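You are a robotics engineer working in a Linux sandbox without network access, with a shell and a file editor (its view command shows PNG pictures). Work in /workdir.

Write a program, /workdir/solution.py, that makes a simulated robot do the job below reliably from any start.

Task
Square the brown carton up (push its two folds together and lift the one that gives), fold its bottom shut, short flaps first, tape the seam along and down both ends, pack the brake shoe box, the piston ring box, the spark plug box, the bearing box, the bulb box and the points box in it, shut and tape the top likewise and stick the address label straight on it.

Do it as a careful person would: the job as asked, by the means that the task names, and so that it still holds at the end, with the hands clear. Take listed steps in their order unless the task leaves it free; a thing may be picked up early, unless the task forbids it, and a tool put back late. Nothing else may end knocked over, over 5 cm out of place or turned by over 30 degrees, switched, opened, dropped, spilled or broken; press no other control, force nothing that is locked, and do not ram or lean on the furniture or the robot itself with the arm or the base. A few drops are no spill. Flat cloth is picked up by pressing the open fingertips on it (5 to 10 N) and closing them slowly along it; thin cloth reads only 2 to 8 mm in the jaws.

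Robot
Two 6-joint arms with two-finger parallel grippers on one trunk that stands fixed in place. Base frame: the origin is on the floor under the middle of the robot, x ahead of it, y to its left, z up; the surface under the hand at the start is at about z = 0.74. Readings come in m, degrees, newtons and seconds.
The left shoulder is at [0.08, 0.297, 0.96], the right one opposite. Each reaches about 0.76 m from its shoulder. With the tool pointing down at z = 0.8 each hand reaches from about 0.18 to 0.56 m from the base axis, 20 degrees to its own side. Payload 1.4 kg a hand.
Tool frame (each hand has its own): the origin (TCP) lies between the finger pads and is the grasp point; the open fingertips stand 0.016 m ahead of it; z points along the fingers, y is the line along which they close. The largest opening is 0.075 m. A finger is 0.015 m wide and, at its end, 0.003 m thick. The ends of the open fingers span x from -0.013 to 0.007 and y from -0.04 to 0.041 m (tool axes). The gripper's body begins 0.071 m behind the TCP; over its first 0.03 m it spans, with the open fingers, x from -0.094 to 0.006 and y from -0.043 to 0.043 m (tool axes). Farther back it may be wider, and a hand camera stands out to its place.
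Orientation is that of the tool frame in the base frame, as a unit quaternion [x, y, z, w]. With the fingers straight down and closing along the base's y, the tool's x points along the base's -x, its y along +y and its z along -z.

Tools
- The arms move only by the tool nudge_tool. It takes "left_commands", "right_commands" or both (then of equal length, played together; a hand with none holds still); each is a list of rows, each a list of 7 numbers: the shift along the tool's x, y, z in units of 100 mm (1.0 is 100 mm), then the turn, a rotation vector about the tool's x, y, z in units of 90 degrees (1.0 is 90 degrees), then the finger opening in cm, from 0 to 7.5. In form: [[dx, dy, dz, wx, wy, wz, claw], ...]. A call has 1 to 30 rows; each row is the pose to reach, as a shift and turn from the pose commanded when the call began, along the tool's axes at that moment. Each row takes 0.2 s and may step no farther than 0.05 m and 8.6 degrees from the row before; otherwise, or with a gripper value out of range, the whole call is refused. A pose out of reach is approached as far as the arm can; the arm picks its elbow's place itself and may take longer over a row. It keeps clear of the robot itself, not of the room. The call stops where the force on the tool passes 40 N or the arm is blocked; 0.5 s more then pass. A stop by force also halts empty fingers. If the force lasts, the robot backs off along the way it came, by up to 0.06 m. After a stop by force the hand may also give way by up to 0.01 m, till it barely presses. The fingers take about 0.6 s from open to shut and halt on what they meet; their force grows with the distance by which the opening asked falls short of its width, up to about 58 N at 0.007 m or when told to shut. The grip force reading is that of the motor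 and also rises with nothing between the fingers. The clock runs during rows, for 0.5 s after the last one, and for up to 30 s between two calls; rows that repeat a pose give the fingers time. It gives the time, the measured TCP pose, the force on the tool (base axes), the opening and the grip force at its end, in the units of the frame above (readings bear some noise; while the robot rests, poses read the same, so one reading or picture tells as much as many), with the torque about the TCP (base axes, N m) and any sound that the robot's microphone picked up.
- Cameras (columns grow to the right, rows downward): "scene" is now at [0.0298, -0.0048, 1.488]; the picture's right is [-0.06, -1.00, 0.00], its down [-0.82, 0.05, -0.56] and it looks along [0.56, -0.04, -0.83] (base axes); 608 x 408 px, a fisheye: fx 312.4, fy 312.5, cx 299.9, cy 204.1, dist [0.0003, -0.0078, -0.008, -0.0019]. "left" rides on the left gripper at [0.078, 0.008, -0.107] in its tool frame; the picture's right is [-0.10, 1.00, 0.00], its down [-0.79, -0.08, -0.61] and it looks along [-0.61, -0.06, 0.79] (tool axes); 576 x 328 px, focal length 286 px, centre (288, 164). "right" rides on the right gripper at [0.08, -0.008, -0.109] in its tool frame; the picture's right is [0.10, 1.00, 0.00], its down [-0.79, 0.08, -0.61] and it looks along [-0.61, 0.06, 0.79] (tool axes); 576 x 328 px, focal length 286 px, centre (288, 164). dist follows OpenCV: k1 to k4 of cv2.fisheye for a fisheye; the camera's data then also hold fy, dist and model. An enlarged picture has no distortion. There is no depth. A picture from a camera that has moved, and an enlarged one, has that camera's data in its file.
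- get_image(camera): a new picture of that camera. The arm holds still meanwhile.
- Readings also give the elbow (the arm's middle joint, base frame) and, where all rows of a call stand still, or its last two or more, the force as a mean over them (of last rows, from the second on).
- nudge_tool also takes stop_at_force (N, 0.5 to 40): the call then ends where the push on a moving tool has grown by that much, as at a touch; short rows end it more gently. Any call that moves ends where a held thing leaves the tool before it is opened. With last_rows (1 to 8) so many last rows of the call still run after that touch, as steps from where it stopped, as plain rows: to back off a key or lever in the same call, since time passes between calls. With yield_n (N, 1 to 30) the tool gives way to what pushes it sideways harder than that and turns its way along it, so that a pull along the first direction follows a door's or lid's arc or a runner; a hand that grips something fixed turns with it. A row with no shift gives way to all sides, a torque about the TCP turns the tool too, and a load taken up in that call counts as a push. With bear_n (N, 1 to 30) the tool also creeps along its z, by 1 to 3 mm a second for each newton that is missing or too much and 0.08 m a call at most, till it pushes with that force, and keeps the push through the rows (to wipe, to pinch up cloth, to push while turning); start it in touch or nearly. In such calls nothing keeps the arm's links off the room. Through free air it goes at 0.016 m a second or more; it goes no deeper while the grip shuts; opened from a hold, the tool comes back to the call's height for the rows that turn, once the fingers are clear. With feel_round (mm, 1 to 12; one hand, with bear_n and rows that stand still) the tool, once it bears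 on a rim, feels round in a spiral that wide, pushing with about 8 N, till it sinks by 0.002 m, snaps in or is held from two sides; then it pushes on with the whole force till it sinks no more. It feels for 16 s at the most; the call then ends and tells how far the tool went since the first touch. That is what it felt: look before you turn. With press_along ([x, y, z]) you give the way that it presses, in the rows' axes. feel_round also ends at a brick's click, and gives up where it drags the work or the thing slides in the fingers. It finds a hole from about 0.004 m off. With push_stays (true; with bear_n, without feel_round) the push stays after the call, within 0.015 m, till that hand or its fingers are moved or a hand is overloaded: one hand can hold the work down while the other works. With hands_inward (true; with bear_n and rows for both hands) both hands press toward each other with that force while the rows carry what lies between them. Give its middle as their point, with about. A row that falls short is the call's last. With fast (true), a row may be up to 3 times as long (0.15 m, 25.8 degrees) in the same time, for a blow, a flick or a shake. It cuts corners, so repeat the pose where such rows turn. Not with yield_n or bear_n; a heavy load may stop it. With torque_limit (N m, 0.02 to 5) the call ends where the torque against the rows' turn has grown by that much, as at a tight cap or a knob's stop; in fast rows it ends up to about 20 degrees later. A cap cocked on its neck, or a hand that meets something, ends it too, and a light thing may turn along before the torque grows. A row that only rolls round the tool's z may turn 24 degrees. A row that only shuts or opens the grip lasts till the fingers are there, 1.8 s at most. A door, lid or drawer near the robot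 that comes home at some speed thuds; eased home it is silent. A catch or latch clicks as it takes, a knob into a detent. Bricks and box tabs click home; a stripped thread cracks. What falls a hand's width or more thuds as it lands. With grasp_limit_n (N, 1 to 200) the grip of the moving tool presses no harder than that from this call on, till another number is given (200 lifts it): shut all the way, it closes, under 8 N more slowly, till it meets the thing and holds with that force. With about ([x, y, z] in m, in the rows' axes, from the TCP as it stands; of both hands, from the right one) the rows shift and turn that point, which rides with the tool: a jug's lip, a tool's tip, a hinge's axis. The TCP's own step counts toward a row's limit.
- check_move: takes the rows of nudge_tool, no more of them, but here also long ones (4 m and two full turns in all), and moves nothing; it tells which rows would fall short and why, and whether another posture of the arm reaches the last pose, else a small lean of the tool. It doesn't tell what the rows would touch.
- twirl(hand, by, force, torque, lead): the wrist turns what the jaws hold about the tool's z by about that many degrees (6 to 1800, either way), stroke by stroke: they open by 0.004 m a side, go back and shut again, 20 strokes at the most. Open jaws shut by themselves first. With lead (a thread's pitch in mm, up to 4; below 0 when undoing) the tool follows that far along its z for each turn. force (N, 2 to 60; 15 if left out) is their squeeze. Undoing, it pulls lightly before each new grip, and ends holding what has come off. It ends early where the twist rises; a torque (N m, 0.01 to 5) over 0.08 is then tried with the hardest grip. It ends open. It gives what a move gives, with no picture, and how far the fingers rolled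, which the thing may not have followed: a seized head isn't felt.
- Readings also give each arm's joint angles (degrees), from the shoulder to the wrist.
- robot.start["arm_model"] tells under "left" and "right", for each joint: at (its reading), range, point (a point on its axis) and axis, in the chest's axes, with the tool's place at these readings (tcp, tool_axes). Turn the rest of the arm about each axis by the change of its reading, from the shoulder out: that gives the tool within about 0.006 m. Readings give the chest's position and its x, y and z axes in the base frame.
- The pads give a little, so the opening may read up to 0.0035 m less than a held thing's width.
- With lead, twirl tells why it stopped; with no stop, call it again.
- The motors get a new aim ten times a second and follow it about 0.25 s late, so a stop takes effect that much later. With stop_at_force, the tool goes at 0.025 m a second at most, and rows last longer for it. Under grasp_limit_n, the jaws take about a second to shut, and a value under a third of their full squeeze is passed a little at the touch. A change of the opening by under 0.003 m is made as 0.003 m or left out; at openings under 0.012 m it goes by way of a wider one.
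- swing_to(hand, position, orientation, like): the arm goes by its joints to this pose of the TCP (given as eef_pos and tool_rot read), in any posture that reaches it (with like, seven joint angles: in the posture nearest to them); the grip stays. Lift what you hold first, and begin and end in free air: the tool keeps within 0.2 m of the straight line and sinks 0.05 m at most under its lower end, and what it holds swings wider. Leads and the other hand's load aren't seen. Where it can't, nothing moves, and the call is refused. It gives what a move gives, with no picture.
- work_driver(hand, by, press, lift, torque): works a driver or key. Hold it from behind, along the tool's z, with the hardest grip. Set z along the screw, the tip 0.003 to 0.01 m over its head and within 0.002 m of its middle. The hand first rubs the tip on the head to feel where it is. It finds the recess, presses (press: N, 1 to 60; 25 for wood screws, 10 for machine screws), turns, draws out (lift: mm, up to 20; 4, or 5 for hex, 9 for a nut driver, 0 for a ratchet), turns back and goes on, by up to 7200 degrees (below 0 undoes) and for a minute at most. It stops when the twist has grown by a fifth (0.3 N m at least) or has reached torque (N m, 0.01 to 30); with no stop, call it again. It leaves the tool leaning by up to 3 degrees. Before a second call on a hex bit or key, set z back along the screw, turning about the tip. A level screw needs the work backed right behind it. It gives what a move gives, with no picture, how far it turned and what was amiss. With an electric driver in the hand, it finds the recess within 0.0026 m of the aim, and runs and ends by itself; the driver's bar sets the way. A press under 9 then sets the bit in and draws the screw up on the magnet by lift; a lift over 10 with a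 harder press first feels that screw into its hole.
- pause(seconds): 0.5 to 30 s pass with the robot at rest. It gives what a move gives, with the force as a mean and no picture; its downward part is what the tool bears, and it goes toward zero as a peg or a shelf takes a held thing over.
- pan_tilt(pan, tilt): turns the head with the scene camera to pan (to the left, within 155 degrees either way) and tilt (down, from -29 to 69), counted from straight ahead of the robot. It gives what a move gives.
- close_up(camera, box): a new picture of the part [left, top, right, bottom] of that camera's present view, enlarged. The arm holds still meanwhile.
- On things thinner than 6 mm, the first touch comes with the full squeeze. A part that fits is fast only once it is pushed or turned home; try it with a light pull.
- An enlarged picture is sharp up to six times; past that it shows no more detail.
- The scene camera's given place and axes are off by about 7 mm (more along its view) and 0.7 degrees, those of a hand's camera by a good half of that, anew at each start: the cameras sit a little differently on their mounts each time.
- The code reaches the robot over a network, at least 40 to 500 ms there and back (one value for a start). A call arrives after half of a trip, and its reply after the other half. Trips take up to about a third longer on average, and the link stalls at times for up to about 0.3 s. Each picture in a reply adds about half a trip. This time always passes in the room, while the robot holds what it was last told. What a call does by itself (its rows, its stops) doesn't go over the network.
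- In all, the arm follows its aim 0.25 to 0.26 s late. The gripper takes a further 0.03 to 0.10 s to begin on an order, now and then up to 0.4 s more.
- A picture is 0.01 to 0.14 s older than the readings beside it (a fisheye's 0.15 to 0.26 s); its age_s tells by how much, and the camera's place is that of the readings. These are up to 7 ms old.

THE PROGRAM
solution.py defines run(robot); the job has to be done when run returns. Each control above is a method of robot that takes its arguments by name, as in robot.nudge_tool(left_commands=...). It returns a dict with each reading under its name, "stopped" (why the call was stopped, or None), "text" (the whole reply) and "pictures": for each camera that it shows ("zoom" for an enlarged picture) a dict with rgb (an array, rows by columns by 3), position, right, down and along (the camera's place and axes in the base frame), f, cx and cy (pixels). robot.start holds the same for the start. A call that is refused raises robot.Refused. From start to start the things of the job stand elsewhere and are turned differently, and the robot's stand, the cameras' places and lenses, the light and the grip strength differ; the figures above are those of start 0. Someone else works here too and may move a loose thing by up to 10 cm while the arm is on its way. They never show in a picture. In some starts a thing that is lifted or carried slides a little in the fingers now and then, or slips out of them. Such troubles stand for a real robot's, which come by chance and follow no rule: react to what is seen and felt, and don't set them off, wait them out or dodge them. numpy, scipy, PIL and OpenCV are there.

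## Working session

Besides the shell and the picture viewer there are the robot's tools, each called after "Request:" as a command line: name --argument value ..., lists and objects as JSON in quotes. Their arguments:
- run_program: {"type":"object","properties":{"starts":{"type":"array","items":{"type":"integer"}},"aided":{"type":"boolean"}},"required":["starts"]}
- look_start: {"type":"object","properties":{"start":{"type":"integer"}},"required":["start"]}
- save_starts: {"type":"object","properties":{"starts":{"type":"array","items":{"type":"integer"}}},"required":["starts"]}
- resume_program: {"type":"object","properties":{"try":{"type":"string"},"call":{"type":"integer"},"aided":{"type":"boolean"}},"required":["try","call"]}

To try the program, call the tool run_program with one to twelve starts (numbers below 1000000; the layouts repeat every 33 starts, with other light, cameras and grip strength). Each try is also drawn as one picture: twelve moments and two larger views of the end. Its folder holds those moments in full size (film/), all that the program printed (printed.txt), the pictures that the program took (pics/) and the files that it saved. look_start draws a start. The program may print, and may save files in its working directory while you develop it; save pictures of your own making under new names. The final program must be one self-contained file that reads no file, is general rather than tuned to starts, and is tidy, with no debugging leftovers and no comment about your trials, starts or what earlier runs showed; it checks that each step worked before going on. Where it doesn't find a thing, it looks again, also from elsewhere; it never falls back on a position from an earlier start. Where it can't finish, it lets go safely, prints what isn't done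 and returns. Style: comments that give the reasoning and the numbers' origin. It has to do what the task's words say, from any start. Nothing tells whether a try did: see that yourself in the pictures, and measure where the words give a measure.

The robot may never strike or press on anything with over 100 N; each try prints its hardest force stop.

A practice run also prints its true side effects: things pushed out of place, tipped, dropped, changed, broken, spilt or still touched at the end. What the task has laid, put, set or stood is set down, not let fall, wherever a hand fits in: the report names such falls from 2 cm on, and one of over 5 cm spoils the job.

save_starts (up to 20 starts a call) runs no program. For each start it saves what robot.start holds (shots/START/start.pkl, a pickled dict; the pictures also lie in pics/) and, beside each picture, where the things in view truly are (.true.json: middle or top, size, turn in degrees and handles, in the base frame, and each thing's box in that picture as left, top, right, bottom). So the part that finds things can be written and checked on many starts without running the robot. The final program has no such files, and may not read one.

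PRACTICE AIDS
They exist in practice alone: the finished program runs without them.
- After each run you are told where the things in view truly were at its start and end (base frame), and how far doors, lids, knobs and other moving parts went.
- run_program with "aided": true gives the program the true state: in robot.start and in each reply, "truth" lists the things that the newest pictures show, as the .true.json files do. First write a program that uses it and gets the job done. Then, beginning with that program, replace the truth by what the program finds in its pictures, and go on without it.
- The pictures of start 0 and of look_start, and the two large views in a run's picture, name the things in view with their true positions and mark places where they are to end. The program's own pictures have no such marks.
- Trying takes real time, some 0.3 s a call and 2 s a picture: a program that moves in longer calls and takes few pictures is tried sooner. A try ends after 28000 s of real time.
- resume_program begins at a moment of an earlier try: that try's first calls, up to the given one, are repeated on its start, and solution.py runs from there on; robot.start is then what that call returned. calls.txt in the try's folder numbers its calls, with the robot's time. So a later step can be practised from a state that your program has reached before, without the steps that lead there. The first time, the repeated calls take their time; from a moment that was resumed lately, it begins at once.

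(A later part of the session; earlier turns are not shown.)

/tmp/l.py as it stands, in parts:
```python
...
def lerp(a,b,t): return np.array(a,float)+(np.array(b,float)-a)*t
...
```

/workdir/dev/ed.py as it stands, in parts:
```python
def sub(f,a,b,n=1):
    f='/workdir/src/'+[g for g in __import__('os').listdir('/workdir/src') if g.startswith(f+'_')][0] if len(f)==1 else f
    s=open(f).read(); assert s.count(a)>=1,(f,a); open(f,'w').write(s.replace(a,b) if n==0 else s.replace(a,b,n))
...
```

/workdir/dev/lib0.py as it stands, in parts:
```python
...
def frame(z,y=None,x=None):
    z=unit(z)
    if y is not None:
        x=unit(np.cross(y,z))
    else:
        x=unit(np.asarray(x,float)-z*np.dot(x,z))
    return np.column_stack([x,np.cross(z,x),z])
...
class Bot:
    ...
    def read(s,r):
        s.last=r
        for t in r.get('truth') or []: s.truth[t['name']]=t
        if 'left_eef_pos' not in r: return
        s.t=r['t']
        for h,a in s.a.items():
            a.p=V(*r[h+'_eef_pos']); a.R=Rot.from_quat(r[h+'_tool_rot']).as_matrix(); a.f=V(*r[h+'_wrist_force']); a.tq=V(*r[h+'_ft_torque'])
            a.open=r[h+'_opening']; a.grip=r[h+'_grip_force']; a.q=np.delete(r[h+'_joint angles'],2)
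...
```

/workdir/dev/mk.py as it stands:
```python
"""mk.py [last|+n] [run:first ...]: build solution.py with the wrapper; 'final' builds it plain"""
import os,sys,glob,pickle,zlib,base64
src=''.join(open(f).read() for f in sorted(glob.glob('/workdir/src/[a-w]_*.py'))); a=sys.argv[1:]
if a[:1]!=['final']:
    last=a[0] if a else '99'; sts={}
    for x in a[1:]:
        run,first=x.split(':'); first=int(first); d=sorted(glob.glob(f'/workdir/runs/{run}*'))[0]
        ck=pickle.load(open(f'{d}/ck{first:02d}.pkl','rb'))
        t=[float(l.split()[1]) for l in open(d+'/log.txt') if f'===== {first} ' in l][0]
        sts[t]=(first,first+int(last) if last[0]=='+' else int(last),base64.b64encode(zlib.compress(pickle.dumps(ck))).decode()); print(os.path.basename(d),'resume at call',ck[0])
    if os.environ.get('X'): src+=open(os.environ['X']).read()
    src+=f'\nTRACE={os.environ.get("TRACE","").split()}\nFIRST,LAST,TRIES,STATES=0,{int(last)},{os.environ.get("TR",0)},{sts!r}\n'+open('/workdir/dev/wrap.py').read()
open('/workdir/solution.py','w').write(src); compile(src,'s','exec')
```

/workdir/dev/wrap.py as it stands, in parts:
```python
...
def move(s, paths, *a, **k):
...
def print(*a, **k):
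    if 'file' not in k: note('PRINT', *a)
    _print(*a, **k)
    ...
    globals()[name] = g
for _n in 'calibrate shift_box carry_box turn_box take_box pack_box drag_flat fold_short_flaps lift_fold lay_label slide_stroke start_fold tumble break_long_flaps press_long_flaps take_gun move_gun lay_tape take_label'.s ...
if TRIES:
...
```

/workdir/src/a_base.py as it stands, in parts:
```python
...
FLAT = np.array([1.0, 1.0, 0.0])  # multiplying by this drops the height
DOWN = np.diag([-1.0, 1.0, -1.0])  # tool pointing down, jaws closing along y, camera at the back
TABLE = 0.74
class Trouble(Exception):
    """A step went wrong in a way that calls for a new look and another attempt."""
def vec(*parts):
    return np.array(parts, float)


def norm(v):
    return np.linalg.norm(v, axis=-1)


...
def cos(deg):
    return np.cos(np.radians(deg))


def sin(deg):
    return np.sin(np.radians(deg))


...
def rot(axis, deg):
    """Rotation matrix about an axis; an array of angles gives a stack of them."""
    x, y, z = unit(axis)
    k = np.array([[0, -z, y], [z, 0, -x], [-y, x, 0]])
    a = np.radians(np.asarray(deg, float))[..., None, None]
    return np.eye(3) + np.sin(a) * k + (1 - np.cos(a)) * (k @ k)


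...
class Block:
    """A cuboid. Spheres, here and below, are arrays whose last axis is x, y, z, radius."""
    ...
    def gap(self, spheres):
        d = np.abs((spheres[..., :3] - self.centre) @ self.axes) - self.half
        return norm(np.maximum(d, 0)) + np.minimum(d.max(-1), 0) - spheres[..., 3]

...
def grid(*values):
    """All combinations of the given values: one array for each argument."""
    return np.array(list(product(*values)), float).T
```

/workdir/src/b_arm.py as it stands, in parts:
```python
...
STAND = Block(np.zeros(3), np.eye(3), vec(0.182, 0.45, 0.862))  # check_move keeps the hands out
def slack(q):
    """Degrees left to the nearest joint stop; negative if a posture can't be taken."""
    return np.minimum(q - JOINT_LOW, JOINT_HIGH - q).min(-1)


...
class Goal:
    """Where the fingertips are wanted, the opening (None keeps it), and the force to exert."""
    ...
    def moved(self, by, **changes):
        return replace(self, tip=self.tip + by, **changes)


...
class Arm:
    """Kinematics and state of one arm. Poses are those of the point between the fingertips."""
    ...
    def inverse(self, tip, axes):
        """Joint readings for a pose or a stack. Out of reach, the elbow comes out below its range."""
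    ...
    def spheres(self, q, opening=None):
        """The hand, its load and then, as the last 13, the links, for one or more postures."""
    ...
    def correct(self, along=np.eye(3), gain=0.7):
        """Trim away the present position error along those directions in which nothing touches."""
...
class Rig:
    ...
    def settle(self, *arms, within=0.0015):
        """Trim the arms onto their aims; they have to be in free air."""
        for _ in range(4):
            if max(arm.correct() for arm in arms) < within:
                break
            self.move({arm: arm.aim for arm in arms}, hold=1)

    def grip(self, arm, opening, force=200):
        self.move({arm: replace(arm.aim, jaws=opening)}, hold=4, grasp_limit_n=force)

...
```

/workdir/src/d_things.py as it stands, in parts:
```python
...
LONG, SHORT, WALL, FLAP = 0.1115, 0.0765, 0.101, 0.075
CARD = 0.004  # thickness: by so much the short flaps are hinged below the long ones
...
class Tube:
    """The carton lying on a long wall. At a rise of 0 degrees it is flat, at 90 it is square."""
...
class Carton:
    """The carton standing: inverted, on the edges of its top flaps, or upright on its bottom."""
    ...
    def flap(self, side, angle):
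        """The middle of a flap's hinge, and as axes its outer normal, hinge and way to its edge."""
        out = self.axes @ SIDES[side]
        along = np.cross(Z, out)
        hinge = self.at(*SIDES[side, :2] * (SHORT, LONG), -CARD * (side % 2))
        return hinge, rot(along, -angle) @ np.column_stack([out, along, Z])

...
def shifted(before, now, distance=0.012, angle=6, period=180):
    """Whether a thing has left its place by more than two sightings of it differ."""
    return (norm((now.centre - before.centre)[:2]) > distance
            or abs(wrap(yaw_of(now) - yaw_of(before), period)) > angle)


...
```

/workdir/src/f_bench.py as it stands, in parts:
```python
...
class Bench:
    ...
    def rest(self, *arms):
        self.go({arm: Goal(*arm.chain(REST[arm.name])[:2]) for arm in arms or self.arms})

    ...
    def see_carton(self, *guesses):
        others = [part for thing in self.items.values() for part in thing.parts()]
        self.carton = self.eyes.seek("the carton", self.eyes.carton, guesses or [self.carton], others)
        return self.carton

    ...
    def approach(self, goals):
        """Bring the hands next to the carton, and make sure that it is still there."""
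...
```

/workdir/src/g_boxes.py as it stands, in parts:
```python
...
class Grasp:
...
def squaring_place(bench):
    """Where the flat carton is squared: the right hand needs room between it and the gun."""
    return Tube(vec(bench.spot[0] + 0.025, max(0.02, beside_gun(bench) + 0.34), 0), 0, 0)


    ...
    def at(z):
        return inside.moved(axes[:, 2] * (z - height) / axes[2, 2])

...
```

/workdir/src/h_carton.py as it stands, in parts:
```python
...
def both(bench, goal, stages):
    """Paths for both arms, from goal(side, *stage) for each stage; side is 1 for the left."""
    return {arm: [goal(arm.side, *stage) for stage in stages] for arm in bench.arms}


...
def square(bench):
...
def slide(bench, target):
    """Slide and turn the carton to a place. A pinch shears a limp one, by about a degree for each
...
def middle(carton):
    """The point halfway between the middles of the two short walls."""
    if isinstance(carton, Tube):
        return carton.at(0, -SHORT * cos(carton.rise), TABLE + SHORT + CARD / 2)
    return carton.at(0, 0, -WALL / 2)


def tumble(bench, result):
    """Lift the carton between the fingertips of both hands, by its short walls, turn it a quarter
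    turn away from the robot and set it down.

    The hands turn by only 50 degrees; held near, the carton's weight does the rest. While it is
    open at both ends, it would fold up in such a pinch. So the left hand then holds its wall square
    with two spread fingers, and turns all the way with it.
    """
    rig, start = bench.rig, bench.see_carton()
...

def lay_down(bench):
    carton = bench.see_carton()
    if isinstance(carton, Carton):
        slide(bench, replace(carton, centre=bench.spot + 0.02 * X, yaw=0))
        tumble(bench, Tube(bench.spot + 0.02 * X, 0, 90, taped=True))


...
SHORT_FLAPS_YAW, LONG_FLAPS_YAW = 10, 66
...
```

```bash
cd /workdir; awk '$1>=183 && $1<=220' runs/091_start43/log.txt | sed 's/  */ /g; s/\[ /[/g; s/ \]/]/g; s/ o[0-9.]*//g; s/0\.\([0-9]\)/.\1/g' | sed 's/| T.*//' | cut -c10-200; ls runs/091_start43/pics | tail -22 | tr '\n' ' '
```

```text
 T[.429 .066 .742] y-1 t0 rw=92 f [-.4, 1.1, 1.4] [-2.1, -1.0, 1.5] le=[.431, .18, .819] ri=[.427, -.044, .819]
 l [.418 .195 .839] e[1 -1 0] r0 r [.415 -.053 .841] e[0 2 2] r1 
 T[.429 .066 .742] y-1 t0 rw=92 f [.7, .7, 2.1] [-2.6, -1.0, 1.4] le=[.431, .18, .819] ri=[.427, -.044, .819]
 l [.417 .196 .839] e[1 0 0] r0 r [.414 -.054 .837] e[-1 1 -1] r0 
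 T[.429 .066 .742] y-1 t0 rw=92 f [.3, .8, .4] [-1.8, -1.4, 1.7] le=[.431, .18, .819] ri=[.427, -.044, .819]
l [.416 .19 .84] e[0 2 2] r1 r [.414 -.047 .838] e[-1 -2 -1] r0 
T[.429 .067 .742] y-1 t0 rw=92 f [-1.1, 1.4, 1.0] [-2.1, -2.4, .7] le=[.431, .181, .819] ri=[.427, -.042, .819]
 l [.415 .187 .841] e[-2 0 2] r1 F6 r [.415 -.044 .84] e[0 1 2] r1 F6 
 T[.43 .069 .742] y0 t0 rw=91 f [.5, 4.8, -.2] [-1.0, -4.3, 1.2] le=[.43, .183, .819] ri=[.43, -.041, .819]
 l [.413 .186 .855] e[-4 -1 -3] r1 F6 r [.414 -.045 .854] e[-1 1 -4] r1 F6 
 T[.427 .069 .755] y0 t1 rw=91 f [1.1, 4.8, -5.3] [.2, -5.0, -3.0] le=[.428, .182, .832] ri=[.428, -.041, .832]
 l [.407 .179 .878] e[-9 -3 -4] r2 F6 r [.421 -.051 .872] e[3 0 -9] r1 F6 
 T[.41 .066 .774] y4 t11 rw=90 f [-.2, 4.9, -3.5] [1.0, -4.2, -4.3] le=[.417, .177, .852] ri=[.432, -.046, .848]
 l [.404 .165 .903] e[-11 -13 2] r4 F6 r [.417 -.042 .901] e[-5 12 0] r2 F6 
 T[.406 .088 .774] y11 t17 rw=61 f [-.8, 1.0, -1.3] [-.6, -.9, -2.3] le=[.389, .178, .817] ri=[.429, -.032, .881]
l [.404 .158 .924] e[-10 -16 7] r5 F6 r [.42 -.042 .926] e[-7 17 10] r4 F6 
T[.407 .086 .772] y11 t16 rw=68 f [-.3, 1.4, -1.4] [-5.1, -.1, -.4] le=[.387, .184, .818] ri=[.429, -.027, .879]
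 l [.405 .152 .94] e[-9 -18 14] r6 F6 r [.423 -.044 .94] e[-8 19 13] r4 F6 
 T[.405 .091 .742] y11 t0 rw=79 f [-2.8, -.7, -.6] [-6.9, -.7, -1.2] le=[.387, .188, .818] ri=[.429, -.032, .817]
 l [.406 .149 .946] e[-8 -17 14] r6 F6 r [.426 -.047 .945] e[-9 19 13] r4 F6 
 T[.405 .091 .742] y11 t0 rw=79 f [-4.2, -1.0, -.8] [-5.1, .4, -1.1] le=[.387, .188, .818] ri=[.429, -.032, .817]
 l [.407 .145 .945] e[-6 -17 13] r5 F6 r [.431 -.052 .945] e[-9 18 13] r4 F6 
 T[.405 .091 .742] y11 t0 rw=79 f [-5.4, -.8, -.9] [-5.4, .3, -.5] le=[.387, .188, .818] ri=[.429, -.032, .817]
 l [.407 .142 .938] e[-5 -16 12] r5 F6 r [.435 -.054 .94] e[-9 19 13] r4 F6 
 T[.405 .091 .742] y11 t0 rw=79 f [.5, .7, .1] [-4.2, .0, -.1] le=[.387, .188, .818] ri=[.429, -.032, .817]
 l [.409 .139 .928] e[-2 -15 12] r5 F6 r [.438 -.056 .93] e[-9 20 13] r4 F6 
 T[.405 .091 .742] y11 t0 rw=79 f [-.5, .9, -.5] [-8.6, 1.3, -1.0] le=[.387, .188, .818] ri=[.429, -.032, .817]
 l [.409 .136 .917] e[0 -14 15] r5 F6 r [.441 -.058 .917] e[-8 21 15] r4 F6 
 T[.405 .091 .742] y11 t0 rw=79 f [-3.0, -1.5, 1.5] [-5.7, -.1, -.7] le=[.387, .187, .818] ri=[.429, -.033, .817]
 l [.415 .128 .912] e[5 -23 35] r9 F6 r [.45 -.059 .895] e[0 20 18] r4 F6 
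 T[.405 .091 .743] y11 t1 rw=74 f [.8, -.8, 7.4] [-1.2, -1.7, 3.7] le=[.39, .181, .817] ri=[.432, -.038, .816]
 l [.412 .13 .911] e[3 -21 30] r9 r [.458 -.075 .881] e[8 4 0] r1 
 T[.405 .091 .742] y11 t0 rw=74 f [-.6, -2.8, 7.5] [-1.7, .6, 2.5] le=[.388, .181, .816] ri=[.43, -.039, .815]
 l [.403 .177 .917] e[1 -14 25] r7 r [.463 -.118 .887] e[6 2 -4] r1 
 T[.405 .091 .742] y11 t0 rw=94 f [-3.5, -.7, 7.9] [-5.0, .3, -.9] le=[.384, .206, .818] ri=[.425, -.013, .819]
 carton Tube [.409 .105 7.5 88.] T[.409 .099 .742] y8 t0 rw=94
 PRINT Stopped: the carton has not turnedver. Not done: standing itn its top, folding the short bottom flaps, folding the long bottom flaps, taping the bottom, laying the carton down, standin
 l [.48 .416 1.134] e[0 -1 -1] r0 r [.5 -.299 1.125] e[0 0 0] r0 
233_scene.json 233_scene.png 235_scene.json 235_scene.png 237_scene.json 237_scene.png 239_scene.json 239_scene.png 241_scene.json 241_scene.png 243_scene.json 243_scene.png 245_scene.json 245_scene.png 247_scene.json 247_scene.png 249_scene.json 249_scene.png 251_scene.json 251_scene.png 253_zoom.json 253_zoom.png 
```

```bash
cd /workdir/dev; cat > s_.py <<'E'
exec(open('base.py').read())
L=Arm('left')
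for cx,cy in ((.43,.07),(.47,.06),(.40,.12)):
  start=Tube(vec(cx,cy,0),0,90); result=Carton(vec(cx-.02,.03,0),10,True)
  heights = vec(middle(start)[2], middle(result)[2]) - TABLE
  def goal(t,spin,splay,fl):
        axes = rot(Z, lerp(start.yaw, result.yaw, t))
        height = TABLE + .02 + heights @ vec(cos(90 * t), sin(90 * t))
        centre = lerp(middle(start), middle(result), t) * FLAT + height * Z
        hand=rot(Y, 90 * t + spin) @ rot(Z, splay) @ frame(-Y, Z*fl)
        return centre + axes @ rot(Y, 90 * t) @ vec(-.015, LONG + .004, .02), axes@hand
  print(cx,cy)
  for splay in range(16,53,6):
    print(splay,[round(min(slack(L.inverse(*goal(t,spin,splay,1))) for t in np.linspace(0,1,5))) for spin in range(-6,49,6)])
E
python s_.py; cd ../runs/091_start43/pics; ls *.png | tail -24 | tr '\n' ' '
```

```text
0.43 0.07
16 [-49, -28, -4, 2, -1, -6, -9, -10, -10, -10]
22 [-47, -33, -18, -2, 10, 11, 10, 9, 8, 5]
28 [-49, -38, -26, -11, 5, 15, 17, 15, 7, -2]
34 [-53, -43, -31, -17, -2, 11, 14, 9, 1, -8]
40 [-57, -48, -36, -22, -6, 8, 11, 4, -4, -13]
46 [-60, -52, -40, -26, -9, 6, 8, -1, -10, -19]
52 [-62, -54, -43, -29, -11, 5, 4, -5, -15, -25]
0.47 0.06
16 [-33, -19, -4, 5, 5, 6, 7, 5, 3, 3]
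22 [-34, -23, -11, 2, 13, 13, 14, 14, 7, -3]
28 [-37, -27, -16, -4, 10, 21, 17, 8, -1, -11]
34 [-41, -31, -20, -8, 5, 19, 11, 1, -9, -19]
40 [-44, -35, -24, -11, 2, 14, 5, -5, -16, -31]
46 [-46, -37, -27, -14, 0, 9, -1, -11, -26, -53]
52 [-48, -39, -28, -15, -1, 4, -6, -20, -46, -72]
0.4 0.12
16 [-43, -42, -39, -36, -33, -37, -48, -56, -64, -57]
22 [-66, -5, -64, -58, -53, -49, -44, -40, -36, -33]
28 [-69, -44, -11, -2, -9, -13, -15, -15, -14, -13]
34 [-66, -51, -31, -7, 7, 4, 2, 1, 0, -2]
40 [-69, -57, -42, -21, 1, 4, 8, 9, 2, -6]
46 [-73, -64, -50, -32, -9, 0, 4, 5, -3, -11]
52 [-77, -69, -58, -41, -17, -2, 1, 1, -7, -16]
208_scene.png 210_scene.png 212_scene.png 214_scene.png 215_zoom.png 217_scene.png 219_scene.png 221_scene.png 223_scene.png 225_scene.png 227_scene.png 229_scene.png 231_scene.png 233_scene.png 235_scene.png 237_scene.png 239_scene.png 241_scene.png 243_scene.png 245_scene.png 247_scene.png 249_scene.png 251_scene.png 253_zoom.png 
```

```bash
cd /workdir/runs/091_start43/pics; python -c "
from PIL import Image
ims=[Image.open(f'{n}_scene.png').crop((150,90,400,290)).resize((500,400),Image.LANCZOS) for n in (225,227,229)]
o=Image.new('RGB',(1500,400))
for i,m in enumerate(ims): o.paste(m,(500*i,0))
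o.save('/workdir/v/m.png')"
```

```text
(no output)
```

View /workdir/v/m.png

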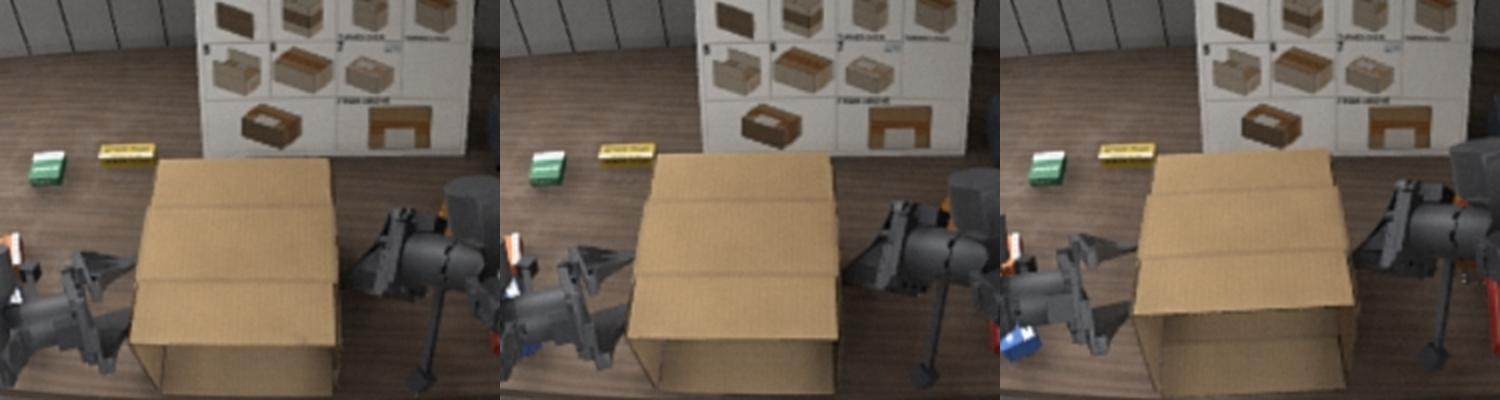

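```bash
cd /workdir/runs; ../dev/tu $(ls -d 07[5-9]* 08[0-9]*) 2>/dev/null | cut -c1-130 | head -60
```

```text
076_start0 @508 t90 rw=87; t177 rw=87; t180 rw=87; => T[0.512 0.036 0.895] y2 t180 rw=87
076_start0 @523 t180 rw=87; t101 rw=87; t90 rw=87; => T[0.541 0.079 0.792] y-1 t90 rw=87
082_start1 @246 t0 rw=92; t88 rw=92; t90 rw=92; => T[0.409 0.029 0.866] y10 t90 rw=92
082_start1 @436 t90 rw=90; t174 rw=90; t180 rw=90; => T[0.506 0.03 0.895] y0 t180 rw=90
082_start1 @451 t180 rw=90; t85 rw=90; t90 rw=90; => T[0.552 0.087 0.792] y3 t90 rw=90
084_start38 @188;;; => T[0.372 0.023 0.866] y9 t90 rw=90
084_start40 @184 t0 rw=90; t111 rw=91; t111 rw=92; => T[0.206 0.003 0.791] y0 t56 rw=89
084_start56 @244 t0 rw=90; t104 rw=88; t88 rw=84; => T[0.398 0.036 0.866] y13 t90 rw=84
084_start56 @431 t90 rw=87; t174 rw=87; t180 rw=87; => T[0.507 0.033 0.895] y0 t180 rw=87
084_start56 @445 t180 rw=87; t86 rw=87; t90 rw=87; => T[0.546 0.083 0.792] y0 t90 rw=87
086_start35 @361 t0 rw=91; t112 rw=86; t109 rw=87; => T[0.205 0.014 0.791] y0 t56 rw=87
086_start35 @739 t90 rw=92; t171 rw=92; t180 rw=92; => T[0.55 0.03 0.895] y1 t180 rw=92
086_start35 @755 t180 rw=92; t89 rw=92; t90 rw=92; => T[0.579 0.082 0.792] y3 t90 rw=92
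086_start37 @178 t0 rw=78; t0 rw=75; t0 rw=75; => T[0.434 0.256 0.742] y33 t0 rw=75
086_start37 @214 t1 rw=62; t27 rw=58; t20 rw=51; => T[0.52 0.196 0.742] y12 t0 rw=67
086_start38 @210;;; => T[0.407 0.031 0.866] y13 t90 rw=87
086_start38 @698 t90 rw=88; t178 rw=88; t180 rw=88; => T[0.509 0.032 0.895] y1 t180 rw=88
086_start38 @711 t180 rw=88; t83 rw=88; t90 rw=88; => T[0.544 0.079 0.792] y0 t90 rw=88
086_start40 @173 t0 rw=90; t90 rw=62; t90 rw=61; => T[0.433 0.064 0.866] y31 t90 rw=66
086_start43 @469 t0 rw=84; t0 rw=76; t0 rw=76; => T[0.426 0.101 0.742] y-2 t0 rw=76
086_start43 @488 t0 rw=68; t23 rw=64; t15 rw=59; => T[0.457 0.127 0.742] y11 t0 rw=76
086_start43 @505 t0 rw=70; t24 rw=63; t17 rw=57; => T[0.459 0.133 0.742] y14 t0 rw=74
086_start45 @217;;; => T[0.389 0.059 0.866] y28 t90 rw=67
086_start45 @550 t90 rw=87; t174 rw=87; t180 rw=87; => T[0.511 0.035 0.895] y2 t180 rw=87
086_start45 @565 t180 rw=87; t85 rw=87; t90 rw=87; => T[0.551 0.084 0.792] y1 t90 rw=87
```

```bash
cd /workdir/dev; grep -n "def frame" -A6 ../src/a_base.py; grep -n "def tilted" -A6 ../src/a_base.py; grep -n "class Block" -A32 ../src/a_base.py; cat > s_.py <<'E'
exec(open('base.py').read())
def pose(start,result,a,lift=.01):
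    t=a/90; axes=rot(Z,lerp(start.yaw,result.yaw,t))@rot(Y,a)
    h=TABLE+lift+(SHORT+CARD/2)*cos(a)+(WALL/2+FLAP)*sin(a)
    return lerp(start.centre,result.centre,t)+h*Z,axes
def walls(c,A):
    H=WALL/2+FLAP
    return [Block(c+A@vec(0,s*LONG,0),A,vec(H,.002,SHORT)) for s in(-1,1)]+[Block(c-A[:,2]*SHORT,A,vec(H,LONG,.002))],Block(c+A[:,2]*SHORT,A,vec(H,LONG,.002))
cases=[(Tube(vec(x,y,0),yw,90),Carton(vec(x-.025,.03,0),10,True)) for x,y,yw in product((.405,.475),(.01,.13),(-6,6))]
for arm in Arm('left'),Arm('right'):
  res=[]
  sw,gy=grid(range(-75,76,5),np.arange(-.08,.081,.02))
  for flip,dip in product((1,-1),(20,30,40)):
    S=np.full((2,len(sw)),99.);G=S[0].copy()
    for st,re in cases:
      for a in (0,dip,45,60,75,90):
        c,A=pose(st,re,a,.01*(a>0))
        hand=A@rot(Y,max(0,dip-a))@rot(Z,sw)@frame(X,flip*Z)
        tip=c+np.c_[0*gy-.103,gy,0*gy+SHORT]@A.T
        for back in (0,.04)[:1+(a==0)]:
            q=arm.inverse(tip-back*X,hand); S[int(a>50)]=np.minimum(S[int(a>50)],slack(q)); sp=arm.spheres(q,.03)
            w,top=walls(c,A)
            G=np.min([G]+[b.gap(sp).min(-1)*1e3 for b in w]+[top.gap(sp[:,42:]).min(-1)*1e3,STAND.gap(sp[:,:-13]).min(-1)*1e3,(norm(sp[:,:-13,:2])-sp[:,:-13,3]-.09).min(-1)*1e3],0)
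    m=np.minimum(S.min(0),G)
    res+=[(round(m[k]),flip,dip,int(sw[k]),round(float(gy[k]),2),S[:,k].round().astype(int).tolist(),round(G[k])) for k in np.argsort(-m)[:2]]
  print(arm.name); [print(r) for r in sorted(res,reverse=True)[:7]]
E
python s_.py
```

```text
85:def frame(z, y):
86-    """Axes with the given z, and y as near to the given one as it can be."""
87-    z = unit(z)
88-    x = unit(np.cross(y, z))
89-    return np.column_stack([x, np.cross(z, x), z])
90-
91-
92:def tilted(towards, tilt, roll):
93-    """Tool axes: tilted from straight down towards a bearing, then rolled about the fingers."""
94-    return rot(Z, towards) @ rot(Y, -tilt) @ DOWN @ rot(Z, roll)
95-
96-
97-@dataclass
98-class Block:
98:class Block:
99-    """A cuboid. Spheres, here and below, are arrays whose last axis is x, y, z, radius."""
100-
101-    centre: np.ndarray
102-    axes: np.ndarray
103-    half: np.ndarray
104-
105-    def gap(self, spheres):
106-        d = np.abs((spheres[..., :3] - self.centre) @ self.axes) - self.half
107-        return norm(np.maximum(d, 0)) + np.minimum(d.max(-1), 0) - spheres[..., 3]
108-
109-    def corners(self):
110-        return self.centre + grid(*[(-1, 1)] * 3).T * self.half @ self.axes.T
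111-
112-    def blocks(self):
113-        return [self]
114-
115-    def parts(self):
116-        return [self.corners()]
117-
118-    def points(self, counts=(5, 3, 2)):
119-        """A lattice of points that fills it, as spheres without a radius."""
120-        lattice = grid(*(np.linspace(-1, 1, n) for n in counts)).T
121-        return np.c_[self.centre + lattice * self.half @ self.axes.T, np.zeros(len(lattice))]
122-
123-
124-def placed(spheres, origin, axes):
125-    """Spheres given in a frame, in the frame around it."""
126-    return np.c_[origin + spheres[:, :3] @ axes.T, spheres[:, 3]]
127-
128-
129-def grid(*values):
130-    """All combinations of the given values: one array for each argument."""
left
(0, 1, 40, -30, 0.08, [0, 6], 8)
(0, 1, 40, -30, 0.06, [0, 4], 26)
(-5, -1, 40, -60, 0.04, [-4, -5], 1)
(-6, -1, 40, -35, 0.08, [-6, 4], -1)
(-7, 1, 30, -30, 0.06, [-7, 4], 26)
(-8, 1, 30, -25, 0.08, [-8, -2], 12)
(-11, -1, 30, -30, 0.08, [-11, 3], 0)
right
(0, -1, 40, 70, 0.0, [3, 9], 0)
(0, -1, 40, 70, -0.02, [0, 5], 0)
(0, -1, 30, 70, 0.02, [0, 11], 0)
(-2, -1, 30, 70, 0.0, [-2, 9], 0)
(-9, 1, 40, 65, -0.04, [-9, 0], 1)
(-9, 1, 40, 60, -0.06, [-9, -2], -1)
(-10, -1, 20, 75, 0.08, [-10, 20], -9)
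```

```bash
cd /workdir/dev; cat > s_.py <<'E'
exec(open('base.py').read())
H=WALL/2+FLAP; T=SHORT+CARD/2
def pose(start,result,a,dip):
    b=min(a,dip); t=max(0,(a-dip)/(90-dip))
    c0=start.at(H-H*cos(b)+T*sin(b),0,0)
    axes=rot(Z,lerp(start.yaw,result.yaw,t))@rot(Y,a)
    return lerp(c0,result.centre,t)+(TABLE+.01*(t>0)+T*cos(a)+H*sin(a))*Z,axes
def walls(c,A):
    return [Block(c+A@vec(0,s*LONG,0),A,vec(H,.002,SHORT)) for s in(-1,1)]+[Block(c-A[:,2]*SHORT,A,vec(H,LONG,.002))],Block(c+A[:,2]*SHORT,A,vec(H,LONG,.002))
for x,y in product((.408,.435,.473),(.02,.08,.15,.22)):
 st,re=Tube(vec(x,y,0),0,90),Carton(vec(x-.025,.03,0),10,True); out=[]
 for dip in (30,40):
  for arm in Arm('left'),Arm('right'):
   res=[]
   sw,gy=grid(range(-75,76,5),np.arange(-.08,.081,.02))
   for flip in (1,-1):
    S=np.full((2,len(sw)),99.);G=S[0].copy()
    for a in (0,dip,50,63,77,90):
        c,A=pose(st,re,a,dip)
        hand=A@rot(Y,max(0,dip-a))@rot(Z,sw)@frame(X,flip*Z)
        tip=c+np.c_[0*gy-.103,gy,0*gy+SHORT]@A.T
        for back in (0,.035)[:1+(a==0)]:
            q=arm.inverse(tip-back*(rot(Y,dip)@X),hand); S[int(a>0)]=np.minimum(S[int(a>0)],slack(q)); sp=arm.spheres(q,.03)
            w,top=walls(c,A)
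            G=np.min([G]+[b.gap(sp).min(-1)*1e3 for b in w]+[top.gap(sp[:,42:]).min(-1)*1e3,STAND.gap(sp[:,:-13]).min(-1)*1e3,(norm(sp[:,:-13,:2])-sp[:,:-13,3]-.09).min(-1)*1e3],0)
    m=np.minimum(S.min(0),G); k=m.argmax()
    res+=[(round(m[k]),flip,int(sw[k]),round(gy[k]*100),*S[:,k].round().astype(int).tolist())]
   out.append(arm.name[0]+'%d(%d %d %d|%d %d)'%max(res))
 print(x,y,*out)
E
python s_.py
```

```text
0.408 0.02 l23(1 -35 -4|23 23) r15(-1 50 2|16 21) l24(1 -35 -2|24 24) r17(-1 50 0|17 20)
0.408 0.08 l17(1 -35 -8|18 17) r20(-1 50 0|25 20) l20(1 -35 -6|20 21) r20(-1 50 0|29 20)
0.408 0.15 l5(1 -35 -8|5 17) r20(-1 50 0|39 20) l11(1 -35 -8|11 17) r20(-1 50 0|45 20)
0.408 0.22 l1(-1 -25 6|4 1) r20(-1 50 0|47 20) l5(1 -30 6|5 19) r20(-1 50 0|59 20)
0.435 0.02 l18(1 -35 -2|20 18) r12(-1 55 0|12 13) l22(1 -40 -2|23 26) r14(-1 55 -2|14 15)
0.435 0.08 l13(1 -40 -8|16 13) r15(-1 55 -2|20 15) l16(1 -35 -2|16 18) r15(-1 55 -2|25 15)
0.435 0.15 l3(1 -40 -8|3 13) r15(-1 55 -2|32 15) l12(1 -40 -8|12 13) r15(-1 55 -2|39 15)
0.435 0.22 l2(-1 -25 6|6 2) r15(-1 55 -2|40 15) l8(1 -50 0|8 20) r15(-1 55 -2|51 15)
0.473 0.02 l16(1 -45 -2|17 23) r1(1 70 -4|10 10) l21(1 -45 0|21 26) r1(1 70 -4|5 10)
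0.473 0.08 l9(1 -40 -2|9 9) r1(1 70 -4|6 5) l15(1 -45 -2|15 23) r1(1 65 -4|1 6)
0.473 0.15 l5(1 -65 2|5 18) r1(1 65 -4|4 2) l11(1 -55 4|11 23) r1(-1 75 -6|21 3)
0.473 0.22 l6(1 -60 -2|7 18) r1(-1 75 -6|20 3) l13(1 -50 0|13 20) r1(-1 75 -6|26 3)
```

```bash
cd /workdir/src; grep -n "def carton" -A42 e_eyes.py; grep -n "def fit" -A48 c_view.py
```

```text
118:    def carton(self, guesses, others=()):
119-        """The carton, as whichever of the guesses explains the picture best once fitted to it."""
120-        for size in (0.56, 0.9):
121-            view = self.view(guesses[0].blocks()[0].centre + 0.02 * Z, size)
122-            view.hidden |= (view.draw(others) > 0) | view.mask(*BRIGHT_COLOURS)  # tape, boxes
123-            if guesses[0].taped:  # it may bear the label
124-                view.hidden |= view.mask("grey") & (view.draw(guesses[0].parts()) > 0)
125-            card = view.mask("card") & ~view.hidden
126-            # What the card encloses is its dark inside, the boxes in it or the label.
127-            view.hidden |= (view.glare | binary_fill_holes(binary_closing(card, iterations=2))) & ~card
128-            weights = np.where(view.hidden, 0, 2.0 * card - 1)
129-            patches = view.patches(card, 0.0035)
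130-            if not patches:
131-                continue
132-
133-            def fitted(guess, rank):
134-                prior = np.r_[0, 0, 0, 2e-4, [3e-4] * 4][:len(guess.scales)]
135-                p, score = view.fit(weights, lambda p: guess.having(p).parts(), guess.numbers(),
136-                                    guess.scales, prior)
137-                shape = view.draw(guess.having(p).parts())
138-                area = sum(len(patch) for patch in patches
139-                           if len(patch) > 0.2 * shape.sum()
140-                           or shape[patch[:, 1], patch[:, 0]].mean() > 0.3)
141-                quality = score / max(area, (weights * shape).clip(0).sum(), 1)
142-                return quality - 0.008 * rank, guess.having(p)  # a near tie goes to the likelier
143-
144-            found = [fitted(guess, rank) for rank, guess in enumerate(guesses)]
145-            if max(f[0] for f in found) < 0.95:  # it has moved: start where the colour now is
146-                for (rank, guess), turn in product(enumerate(guesses), (0, -30, 30)):
147-                    pixels = np.argwhere(view.draw(guess.parts()))[:, ::-1].mean(0)
148-                    now, before = view.locate(vec(np.vstack(patches).mean(0), pixels), TABLE + 0.08)
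149-                    found.append(fitted(replace(guess, centre=guess.centre + now - before,
150-                                                yaw=guess.yaw + turn), rank))
151-            quality, best = max(found, key=lambda f: f[0])
152-            if quality > 0.9:
153-                return best
154-        return None
155-
156-    def fit_box(self, view, name, guess):
157-        """A box fitted near a guess, and how well it stands out from the table around it."""
158-        colour = BOXES[name][0]
159-        foreign = view.mask("wood", "card", *(c for c in BRIGHT_COLOURS if c != colour))
160-        if colour == "orange":  # glare on its top gives it the carton's colour
100:    def fit(self, weights, parts, start, scales, prior=0.0, finest=0.04):
101-        """Parameters for which the silhouette of parts(parameters) gathers the most weight.
102-
103-        A pattern search that tries each parameter alone and in pairs, so as not to stall on a
104-        ridge. With prior, straying from the start costs that share of the area per scale squared.
105-        """
106-        weights = weights.astype(np.float32)
107-        start, scales = np.asarray(start, float), np.asarray(scales, float)
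108-        cost = np.asarray(prior) * self.draw(parts(start)).sum()
109-
110-        def score(p):
111-            canvas = self.draw(parts(p))
112-            gathered = cv2.mean(weights, canvas)[0] * cv2.countNonZero(canvas)
113-            return gathered - (cost * ((p - start) / scales)**2).sum()
114-
115-        single = np.eye(len(start))
116-        pairs = [a + sign * b for i, a in enumerate(single[:3]) for b in single[i + 1:]
117-                 for sign in (-1, 1)]
118-        best, value, size = start, score(start), 1.0
119-        while size > finest:
120-            before = value
121-            for direction, sign in product([*single, *pairs], (-1, 1)):
122-                while (tried := score(trial := best + sign * size * direction * scales)) > value:
123-                    best, value = trial, tried
124-            size *= 1 if value > before + 0.002 * abs(before) else 0.5
125-        return best, value
126-
127-
```

```bash
cd /workdir/dev && cat ed.py && python - <<'E'
exec(open('/workdir/dev/ed.py').read())
s=open('/workdir/src/h_carton.py').read()
i=s.index('def tumble(bench, result):'); j=s.index('def lay_down(bench):')
s=s[:i]+'''def check_turned(bench, result):
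    start, bench.carton = bench.carton, result
    bench.rest()
    if type(bench.see_carton(result, start)) is not type(result):
        raise Trouble("the carton has not turned over")


def tip_up(bench, result):
    """Stand the open carton on its far end. Pinched, it would fold up; so one hand takes it by the
    uppermost flap. The fingers can't get there level: they hook the flap, tip the carton on its
    far edge until the flap lies in line with them, and only then shut and lift it."""
    rig, start, dip = bench.rig, bench.see_carton(), 35
    half = vec(WALL / 2 + FLAP, 0, SHORT + CARD / 2)

    def goal(arm, swing, along, angle, lift=0.0, jaws=None):
        tipped, t = min(angle, dip), max(0, (angle - dip) / (90 - dip))
        axes = rot(Z, lerp(start.yaw, result.yaw, t)) @ rot(Y, angle)
        on_edge = middle(start) * FLAT + start.axes[:, 0] * (half @ (1 - cos(tipped), 0, sin(tipped)))
        centre = lerp(on_edge, result.centre, t) + Z * (TABLE + lift + half @ (sin(angle), 0, cos(angle)))
        hand = rot(Y, dip - tipped) @ rot(Z, -arm.side * swing) @ frame(X, arm.side * Z)
        return Goal(centre + axes @ vec(0.03 - half[0], along, SHORT), axes @ hand, jaws)

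    def ease(hold):
        path = [goal(*hold, angle, 0.02 * (angle > 0)) for angle in (0, dip, 55, 72, 90)]
        tips, axes = vec(*(pose.tip for pose in path)), vec(*(pose.axes for pose in path))
        sides = [Block(start.at(0, side * LONG, TABLE + SHORT), start.axes, half) for side in (-1, 1)]
        return min(slack(hold[0].inverse(tips, axes)).min() / 8,
                   bench.ease(hold[0], tips[:1], axes[:1], sides, 0.04)[0])

    hold = max(product(bench.arms, range(30, 61, 5), (-0.04, -0.02, 0, 0.02)), key=ease)
    arm, hooked = hold[0], goal(*hold, 0, jaws=0.04)
    bench.approach({arm: hooked.moved(0.02 * Z - 0.05 * X)})
    for _ in range(2):
        rig.move({arm: hooked}, step=0.008, hold=1)
        arm.correct()
    rig.move({arm: [goal(*hold, t * dip, jaws=lerp(0.04, 0.014, t)) for t in np.linspace(0, 1, 6)]},
             step=0.008, hold=1)
    arm.correct()
    rig.grip(arm, 0, 30)
    rig.move({arm: [goal(*hold, angle, 0.02) for angle in np.linspace(dip, 90, 7)]},
             step=0.008, turn=3.5, hold=1)
    rig.settle(arm)
    rig.move({arm: goal(*hold, 90, 0.002)}, step=0.005, hold=1)
    rig.grip(arm, 0.03)
    rig.move({arm: goal(*hold, 90, 0.07)}, step=0.012)
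    check_turned(bench, result)


def tumble(bench, result):
    """Lift the carton, once its bottom is taped, between the fingertips of both hands, turn it a
    quarter turn away from the robot and set it down. The hands turn by only 50 degrees; as they
    hold it 3 cm before its middle, its weight does the rest."""
    rig, start = bench.rig, bench.see_carton()
    heights = vec(middle(start)[2], middle(result)[2]) - TABLE

    def goal(side, t, gap, force=0, lift=0.0):
        axes = rot(Z, lerp(start.yaw, result.yaw, t))
        height = TABLE + lift + heights @ vec(cos(90 * t), sin(90 * t))  # of its lowest edge: lift
        centre = lerp(middle(start), middle(result), t) * FLAT + height * Z
        tip = centre + axes @ rot(Y, 90 * t) @ vec(-0.03, side * (LONG + gap), 0.002)
        hand = rot(Y, 50 * t - 45) @ rot(X, -48 * side) @ DOWN @ rot(Z, -20 * side)
        return Goal(tip, axes @ hand, 0, axes @ vec(0, -side * force, force / 10))

    bench.approach({arm: goal(arm.side, 0, 0.03) for arm in bench.arms})
    rig.move(both(bench, goal, [(0, 0.012)]), step=0.008)
    rig.settle(*bench.arms, within=0.002)
    rig.move(both(bench, goal, [(0, 0.003), (0, 0.003, 4.5)]), step=0.008, hold=2)
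    rig.move(both(bench, goal, [(t, 0.003, 4.5, 0.02) for t in np.linspace(0, 1, 10)]),
             step=0.008, turn=3.5, hold=1)
    for arm in bench.arms:
        arm.correct([X, Z])
    rig.move(both(bench, goal, [(1, 0.003, 4.5, -0.004)]), step=0.006, hold=2)
    rig.move(both(bench, goal, [(1, 0.003), (1, 0.045, 0, 0.01)]), step=0.012)
    check_turned(bench, result)


def stand_on_top(bench):
    """From lying to standing on the edges of its top flaps."""
    if isinstance(bench.see_carton(), Tube):
        square(bench)
        place = replace(squaring_place(bench), rise=90)
        if shifted(bench.carton, place, 0.06, 12):
            slide(bench, place)
        tip_up(bench, Carton(bench.spot, SHORT_FLAPS_YAW, inverted=True))


'''+s[j:]
open('/workdir/src/h_carton.py','w').write(s)
sub('e','''            if max(f[0] for f in found) < 0.95:  # it has moved: start where the colour now is
''','''            # If it has moved, or may have been turned over, start also from where the colour is.
            if max(f[0] for f in found) < 0.95 or type(guesses[0]) is not type(guesses[-1]):
''')
E
sed -i 's/start_fold tumble/start_fold tumble tip_up/' wrap.py; N=4 Q=1 python dry.py 2 4 10 15 23 | grep -v "making room" | cut -c1-200; TR=1 TRACE=tip_up python mk.py +1 090_start43:3
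```

```text
def sub(f,a,b,n=1):
    f='/workdir/src/'+[g for g in __import__('os').listdir('/workdir/src') if g.startswith(f+'_')][0] if len(f)==1 else f
    s=open(f).read(); assert s.count(a)>=1,(f,a); open(f,'w').write(s.replace(a,b) if n==0 else s.replace(a,b,n))
def cut(f,a,b,new):
    f='/workdir/src/'+[g for g in __import__('os').listdir('/workdir/src') if g.startswith(f+'_')][0] if len(f)==1 else f
    s=open(f).read(); i=s.index(a); j=s.index(b,i) if b else len(s); open(f,'w').write(s[:i]+new+s[j:])
== start 2 0.343 -0.533
   squaring the carton  {'lean': (4, 'right', [0.47, 0.1, 0.84], 'miss 0')}
   standing it on its top  {'lean': (3, 'left', [0.53, 0.0, 1.03], 'miss 0')}
== start 4 0.343 -0.433
   squaring the carton  {'lean': (18, 'right', [0.47, 0.2, 0.84], 'miss 0')}
== start 10 0.293 -0.483
   squaring the carton  {'lean': (3, 'left', [0.44, 0.36, 0.79], 'miss 0'), 'lbra': -0.001}
== start 15 0.193 -0.433
   squaring the carton  {'lean': (10, 'left', [0.41, 0.43, 0.79], 'miss 0')}
== start 23 0.243 -0.633
090_start43 resume at call 166
```

Request:
resume_program --try "090_start43" --call 166 --aided true

```text
start 43: the program ran to its end; ended at 407 s after 69 calls; force stops 0; side effects: none; picture: runs/092_start43/film.png
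truly, at the start (base frame, m): brown carton middle [0.464, 0.086, 0.742], turned -99.0 degrees; brake shoe box middle [0.387, 0.326, 0.758], turned -57.0 degrees; brown carton inside top [0.42, 0.093, 0.818], turned -99.0 degrees; piston ring box middle [0.558, 0.271, 0.749], turned 4.0 degrees; spark plug box middle [0.695, 0.276, 0.753], turned -90.0 degrees; bearing box middle [0.673, 0.413, 0.751], turned 94.0 degrees; bulb box middle [0.442, 0.528, 0.759], turned 35.0 degrees; points box middle [0.514, 0.413, 0.752], turned -67.0 degrees; address label middle [0.692, -0.375, 0.815], turned -90.0 degrees; brown carton back bottom flap middle [0.354, -0.048, 0.751], turned to 0.0 degrees (shut 90.0, open 0.0); brown carton left bottom flap middle [0.386, 0.134, 0.748], turned to 0.0 degrees (shut 90.0, open 0.0); brown carton back wall middle [0.442, -0.062, 0.751], turned to 178.0 degrees (shut 90.0, open 0.0); brown carton left wall middle [0.47, 0.121, 0.748], turned to 2.0 degrees (shut 90.0, open 0.0); brown carton front bottom flap middle [0.377, 0.1, 0.742], turned to 0.0 degrees (shut 90.0, open 0.0); brown carton back top flap middle [0.529, -0.075, 0.751], turned to 0.0 degrees (shut 90.0, open 0.0); brown carton left top flap middle [0.554, 0.108, 0.748], turned to 0.0 degrees (shut 90.0, open 0.0)
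truly, at the end (base frame, m): brown carton middle [0.334, 0.034, 0.866], turned -80.0 degrees; brake shoe box middle [0.398, 0.403, 0.758], turned 31.0 degrees; brown carton inside top [0.41, 0.048, 0.911], turned -80.0 degrees; piston ring box middle [0.37, 0.459, 0.749], turned -147.0 degrees; spark plug box middle [0.695, 0.276, 0.753], turned -90.0 degrees; bearing box middle [0.673, 0.413, 0.751], turned 94.0 degrees; bulb box middle [0.442, 0.528, 0.759], turned 35.0 degrees; points box middle [0.505, 0.434, 0.752], turned 18.0 degrees; address label middle [0.692, -0.375, 0.815], turned -90.0 degrees; brown carton right bottom flap middle [0.43, -0.07, 0.951], turned to 0.0 degrees (shut 90.0, open 0.0); brown carton left bottom flap middle [0.392, 0.15, 0.951], turned to 0.0 degrees (shut 90.0, open 0.0); brown carton right wall middle [0.431, -0.07, 0.866], turned to 83.9 degrees (shut 90.0, open 0.0); red tape gun middle [0.501, -0.255, 0.769], turned -6.0 degrees; brown carton back bottom flap middle [0.487, 0.045, 0.955], turned to 1.5 degrees (shut 90.0, open 0.0); brown carton left wall middle [0.392, 0.15, 0.866], turned to 83.9 degrees (shut 90.0, open 0.0); brown carton front bottom flap middle [0.334, 0.034, 0.955], turned to 0.0 degrees (shut 90.0, open 0.0)
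truly, parts that move: brown carton back bottom flap turns from 90 (shut) to 0 (open) degrees: 0 at the start, -2.1 to 1.7 on the way, 1.5 at the end; brown carton left bottom flap turns from 90 (shut) to 0 (open) degrees: 0 at the start, 0 to 0 on the way, 0 at the end; brown carton back wall turns from 90 (shut) to 0 (open) degrees: 178 at the start, 88.3 to 178 on the way, 96.1 at the end; brown carton left wall turns from 90 (shut) to 0 (open) degrees: 2 at the start, 2 to 91.7 on the way, 83.9 at the end; brown carton front bottom flap turns from 90 (shut) to 0 (open) degrees: 0 at the start, 0 to 0 on the way, 0 at the end; brown carton back top flap turns from 90 (shut) to 0 (open) degrees: 0 at the start, 0 to 0 on the way, 0 at the end; brown carton left top flap turns from 90 (shut) to 0 (open) degrees: 0 at the start, 0 to 0 on the way, -0 at the end; brown carton right top flap turns from 90 (shut) to 0 (open) degrees: 0 at the start, 0 to 0 on the way, 0 at the end
calls 235 t 406.6 real 92
```

```bash
cd /workdir; grep -n ">\|carton " runs/092_start43/log.txt | grep -v TRUE | cut -c1-150; awk '/> tip_up/{f=1} f&&!/TRUE/' runs/092_start43/log.txt | sed 's/  */ /g; s/\[ /[/g; s/ \]/]/g; s/0\.\([0-9]\)/.\1/g; s/| T.*//; s/ le=.*//' | cut -c10-200 | paste - - | tail -26 | cut -c1-130
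```

```text
2:169  320.8 carton Tube [ 0.431  0.071 -0.75  88.   ] 
3:170  320.8 carton Tube [ 0.429  0.072 -1.    88.   ] 
4:171  320.8 carton Tube [ 0.431  0.071 -0.75  88.   ] 
5:171  320.8 > slide_stroke
10:177  333.0 carton Tube [ 0.429  0.071 -1.    88.   ] 
13:181  345.5 carton Tube [ 0.436  0.136 -0.25  88.   ] 
14:181  345.5 > tip_up
15:182  345.5 carton Tube [ 0.435  0.136 -0.25  88.   ] 
20:189  357.4 carton Tube [ 0.435  0.136  0.    88.   ] 
65:235  406.6 carton Carton [ 0.412  0.037  9.25  -5.25   2.5    0.     0.     0.   ] T[0.409 0.047 0.866] y10 t90 rw=84
 r [.291 .134 .915] e[2 1 0] r0 o39.9 	 f [.2, 2.7, -1.5]
 r [.29 .133 .914] e[1 -1 -1] r0 o39.9 	 f [.7, 2.7, -.9]
 carton Tube [.435 .136 0. 88.] 	r [.338 .128 .895] e[-2 -5 0] r1 o39.9 
f [-1.5, -1.8, 1.0]	 r [.339 .131 .895] e[-1 -3 0] r1 o39.9 
 f [-1.7, -2.8, 2.3]	 r [.34 .134 .897] e[0 0 2] r1 o39.9 
 f [-1.1, -2.7, .3]	 r [.358 .134 .908] e[-3 0 -12] r2 o35.0 
 T[.438 .146 .747] y0 t3 rw=86 f [.2, -.7, -2.2]	 r [.381 .134 .931] e[-3 0 -12] r2 o3.1 
 T[.445 .147 .76] y0 t9 rw=85 f [-.1, .4, -4.2]	r [.407 .135 .952] e[-3 2 -12] r1 o24.1 
T[.455 .148 .773] y0 t15 rw=85 f [-2.6, -.5, -2.8]	 r [.436 .134 .978] e[-3 1 -3] r1 o19.2 
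 T[.46 .148 .79] y0 t23 rw=85 f [-2.8, -3.3, -.8]	 r [.467 .136 .995] e[-2 3 2] r0 o14.0 
 T[.466 .149 .804] y0 t30 rw=85 f [-3.3, -1.7, -.6]	 r [.468 .135 .995] e[0 2 1] r0 o2.8 
 T[.464 .148 .807] y0 t32 rw=85 f [-2.4, -1.7, .6]	 r [.47 .135 .999] e[2 2 -15] r1 o2.8 
 T[.465 .149 .81] y0 t32 rw=83 f [-.3, .1, -3.5]	r [.476 .118 1.011] e[3 2 -14] r1 o2.8 
T[.444 .131 .825] y2 t41 rw=83 f [.1, .4, -2.7]	 r [.477 .098 1.019] e[0 -1 -11] r1 o2.8 
 T[.414 .107 .841] y4 t51 rw=83 f [-4.6, -2.8, -2.7]	 r [.478 .079 1.02] e[-2 -4 -7] r1 o2.8 
 T[.391 .087 .855] y5 t60 rw=83 f [-6.0, -1.8, -2.8]	 r [.483 .066 1.013] e[0 -4 -5] r1 o2.8 
 T[.372 .069 .864] y7 t69 rw=83 f [-5.4, -1.7, -2.9]	 r [.486 .054 1.] e[0 -2 -2] r1 o2.8 
 T[.354 .051 .868] y8 t77 rw=83 f [-1.7, -.8, -1.5]	r [.488 .042 .98] e[2 -2 -1] r1 o2.8 
T[.412 .045 .869] y10 t86 rw=83 f [-6.9, -1.6, -2.4]	 r [.487 .042 .98] e[2 -1 -1] r1 o2.8 
 T[.412 .045 .869] y10 t86 rw=83 f [-3.7, -.4, -.6]	 r [.487 .043 .979] e[1 -1 -2] r1 o2.8 
 T[.412 .045 .869] y10 t86 rw=83 f [-3.9, -.4, -1.6]	 r [.486 .043 .98] e[1 0 -1] r1 o2.8 
 T[.412 .045 .869] y10 t86 rw=83 f [-4.3, -1.8, -2.1]	 r [.487 .047 .968] e[1 3 5] r1 o2.8 
 T[.409 .047 .867] y10 t90 rw=84 f [5.1, 1.9, 2.5]	 r [.486 .046 .966] e[1 3 3] r0 o29.7 
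 T[.409 .047 .866] y10 t90 rw=84 f [3.9, 1.0, 1.1]	 r [.485 .045 1.039] e[0 1 8] r1 o29.7 
 T[.409 .047 .866] y10 t90 rw=84 f [-7.3, -1.8, -2.6]	 carton Carton [.412 .037 9.25 -5.25 2.5 0. 0. 0.] T[.409 .047 .866] y10 t90
 END real 92	
```

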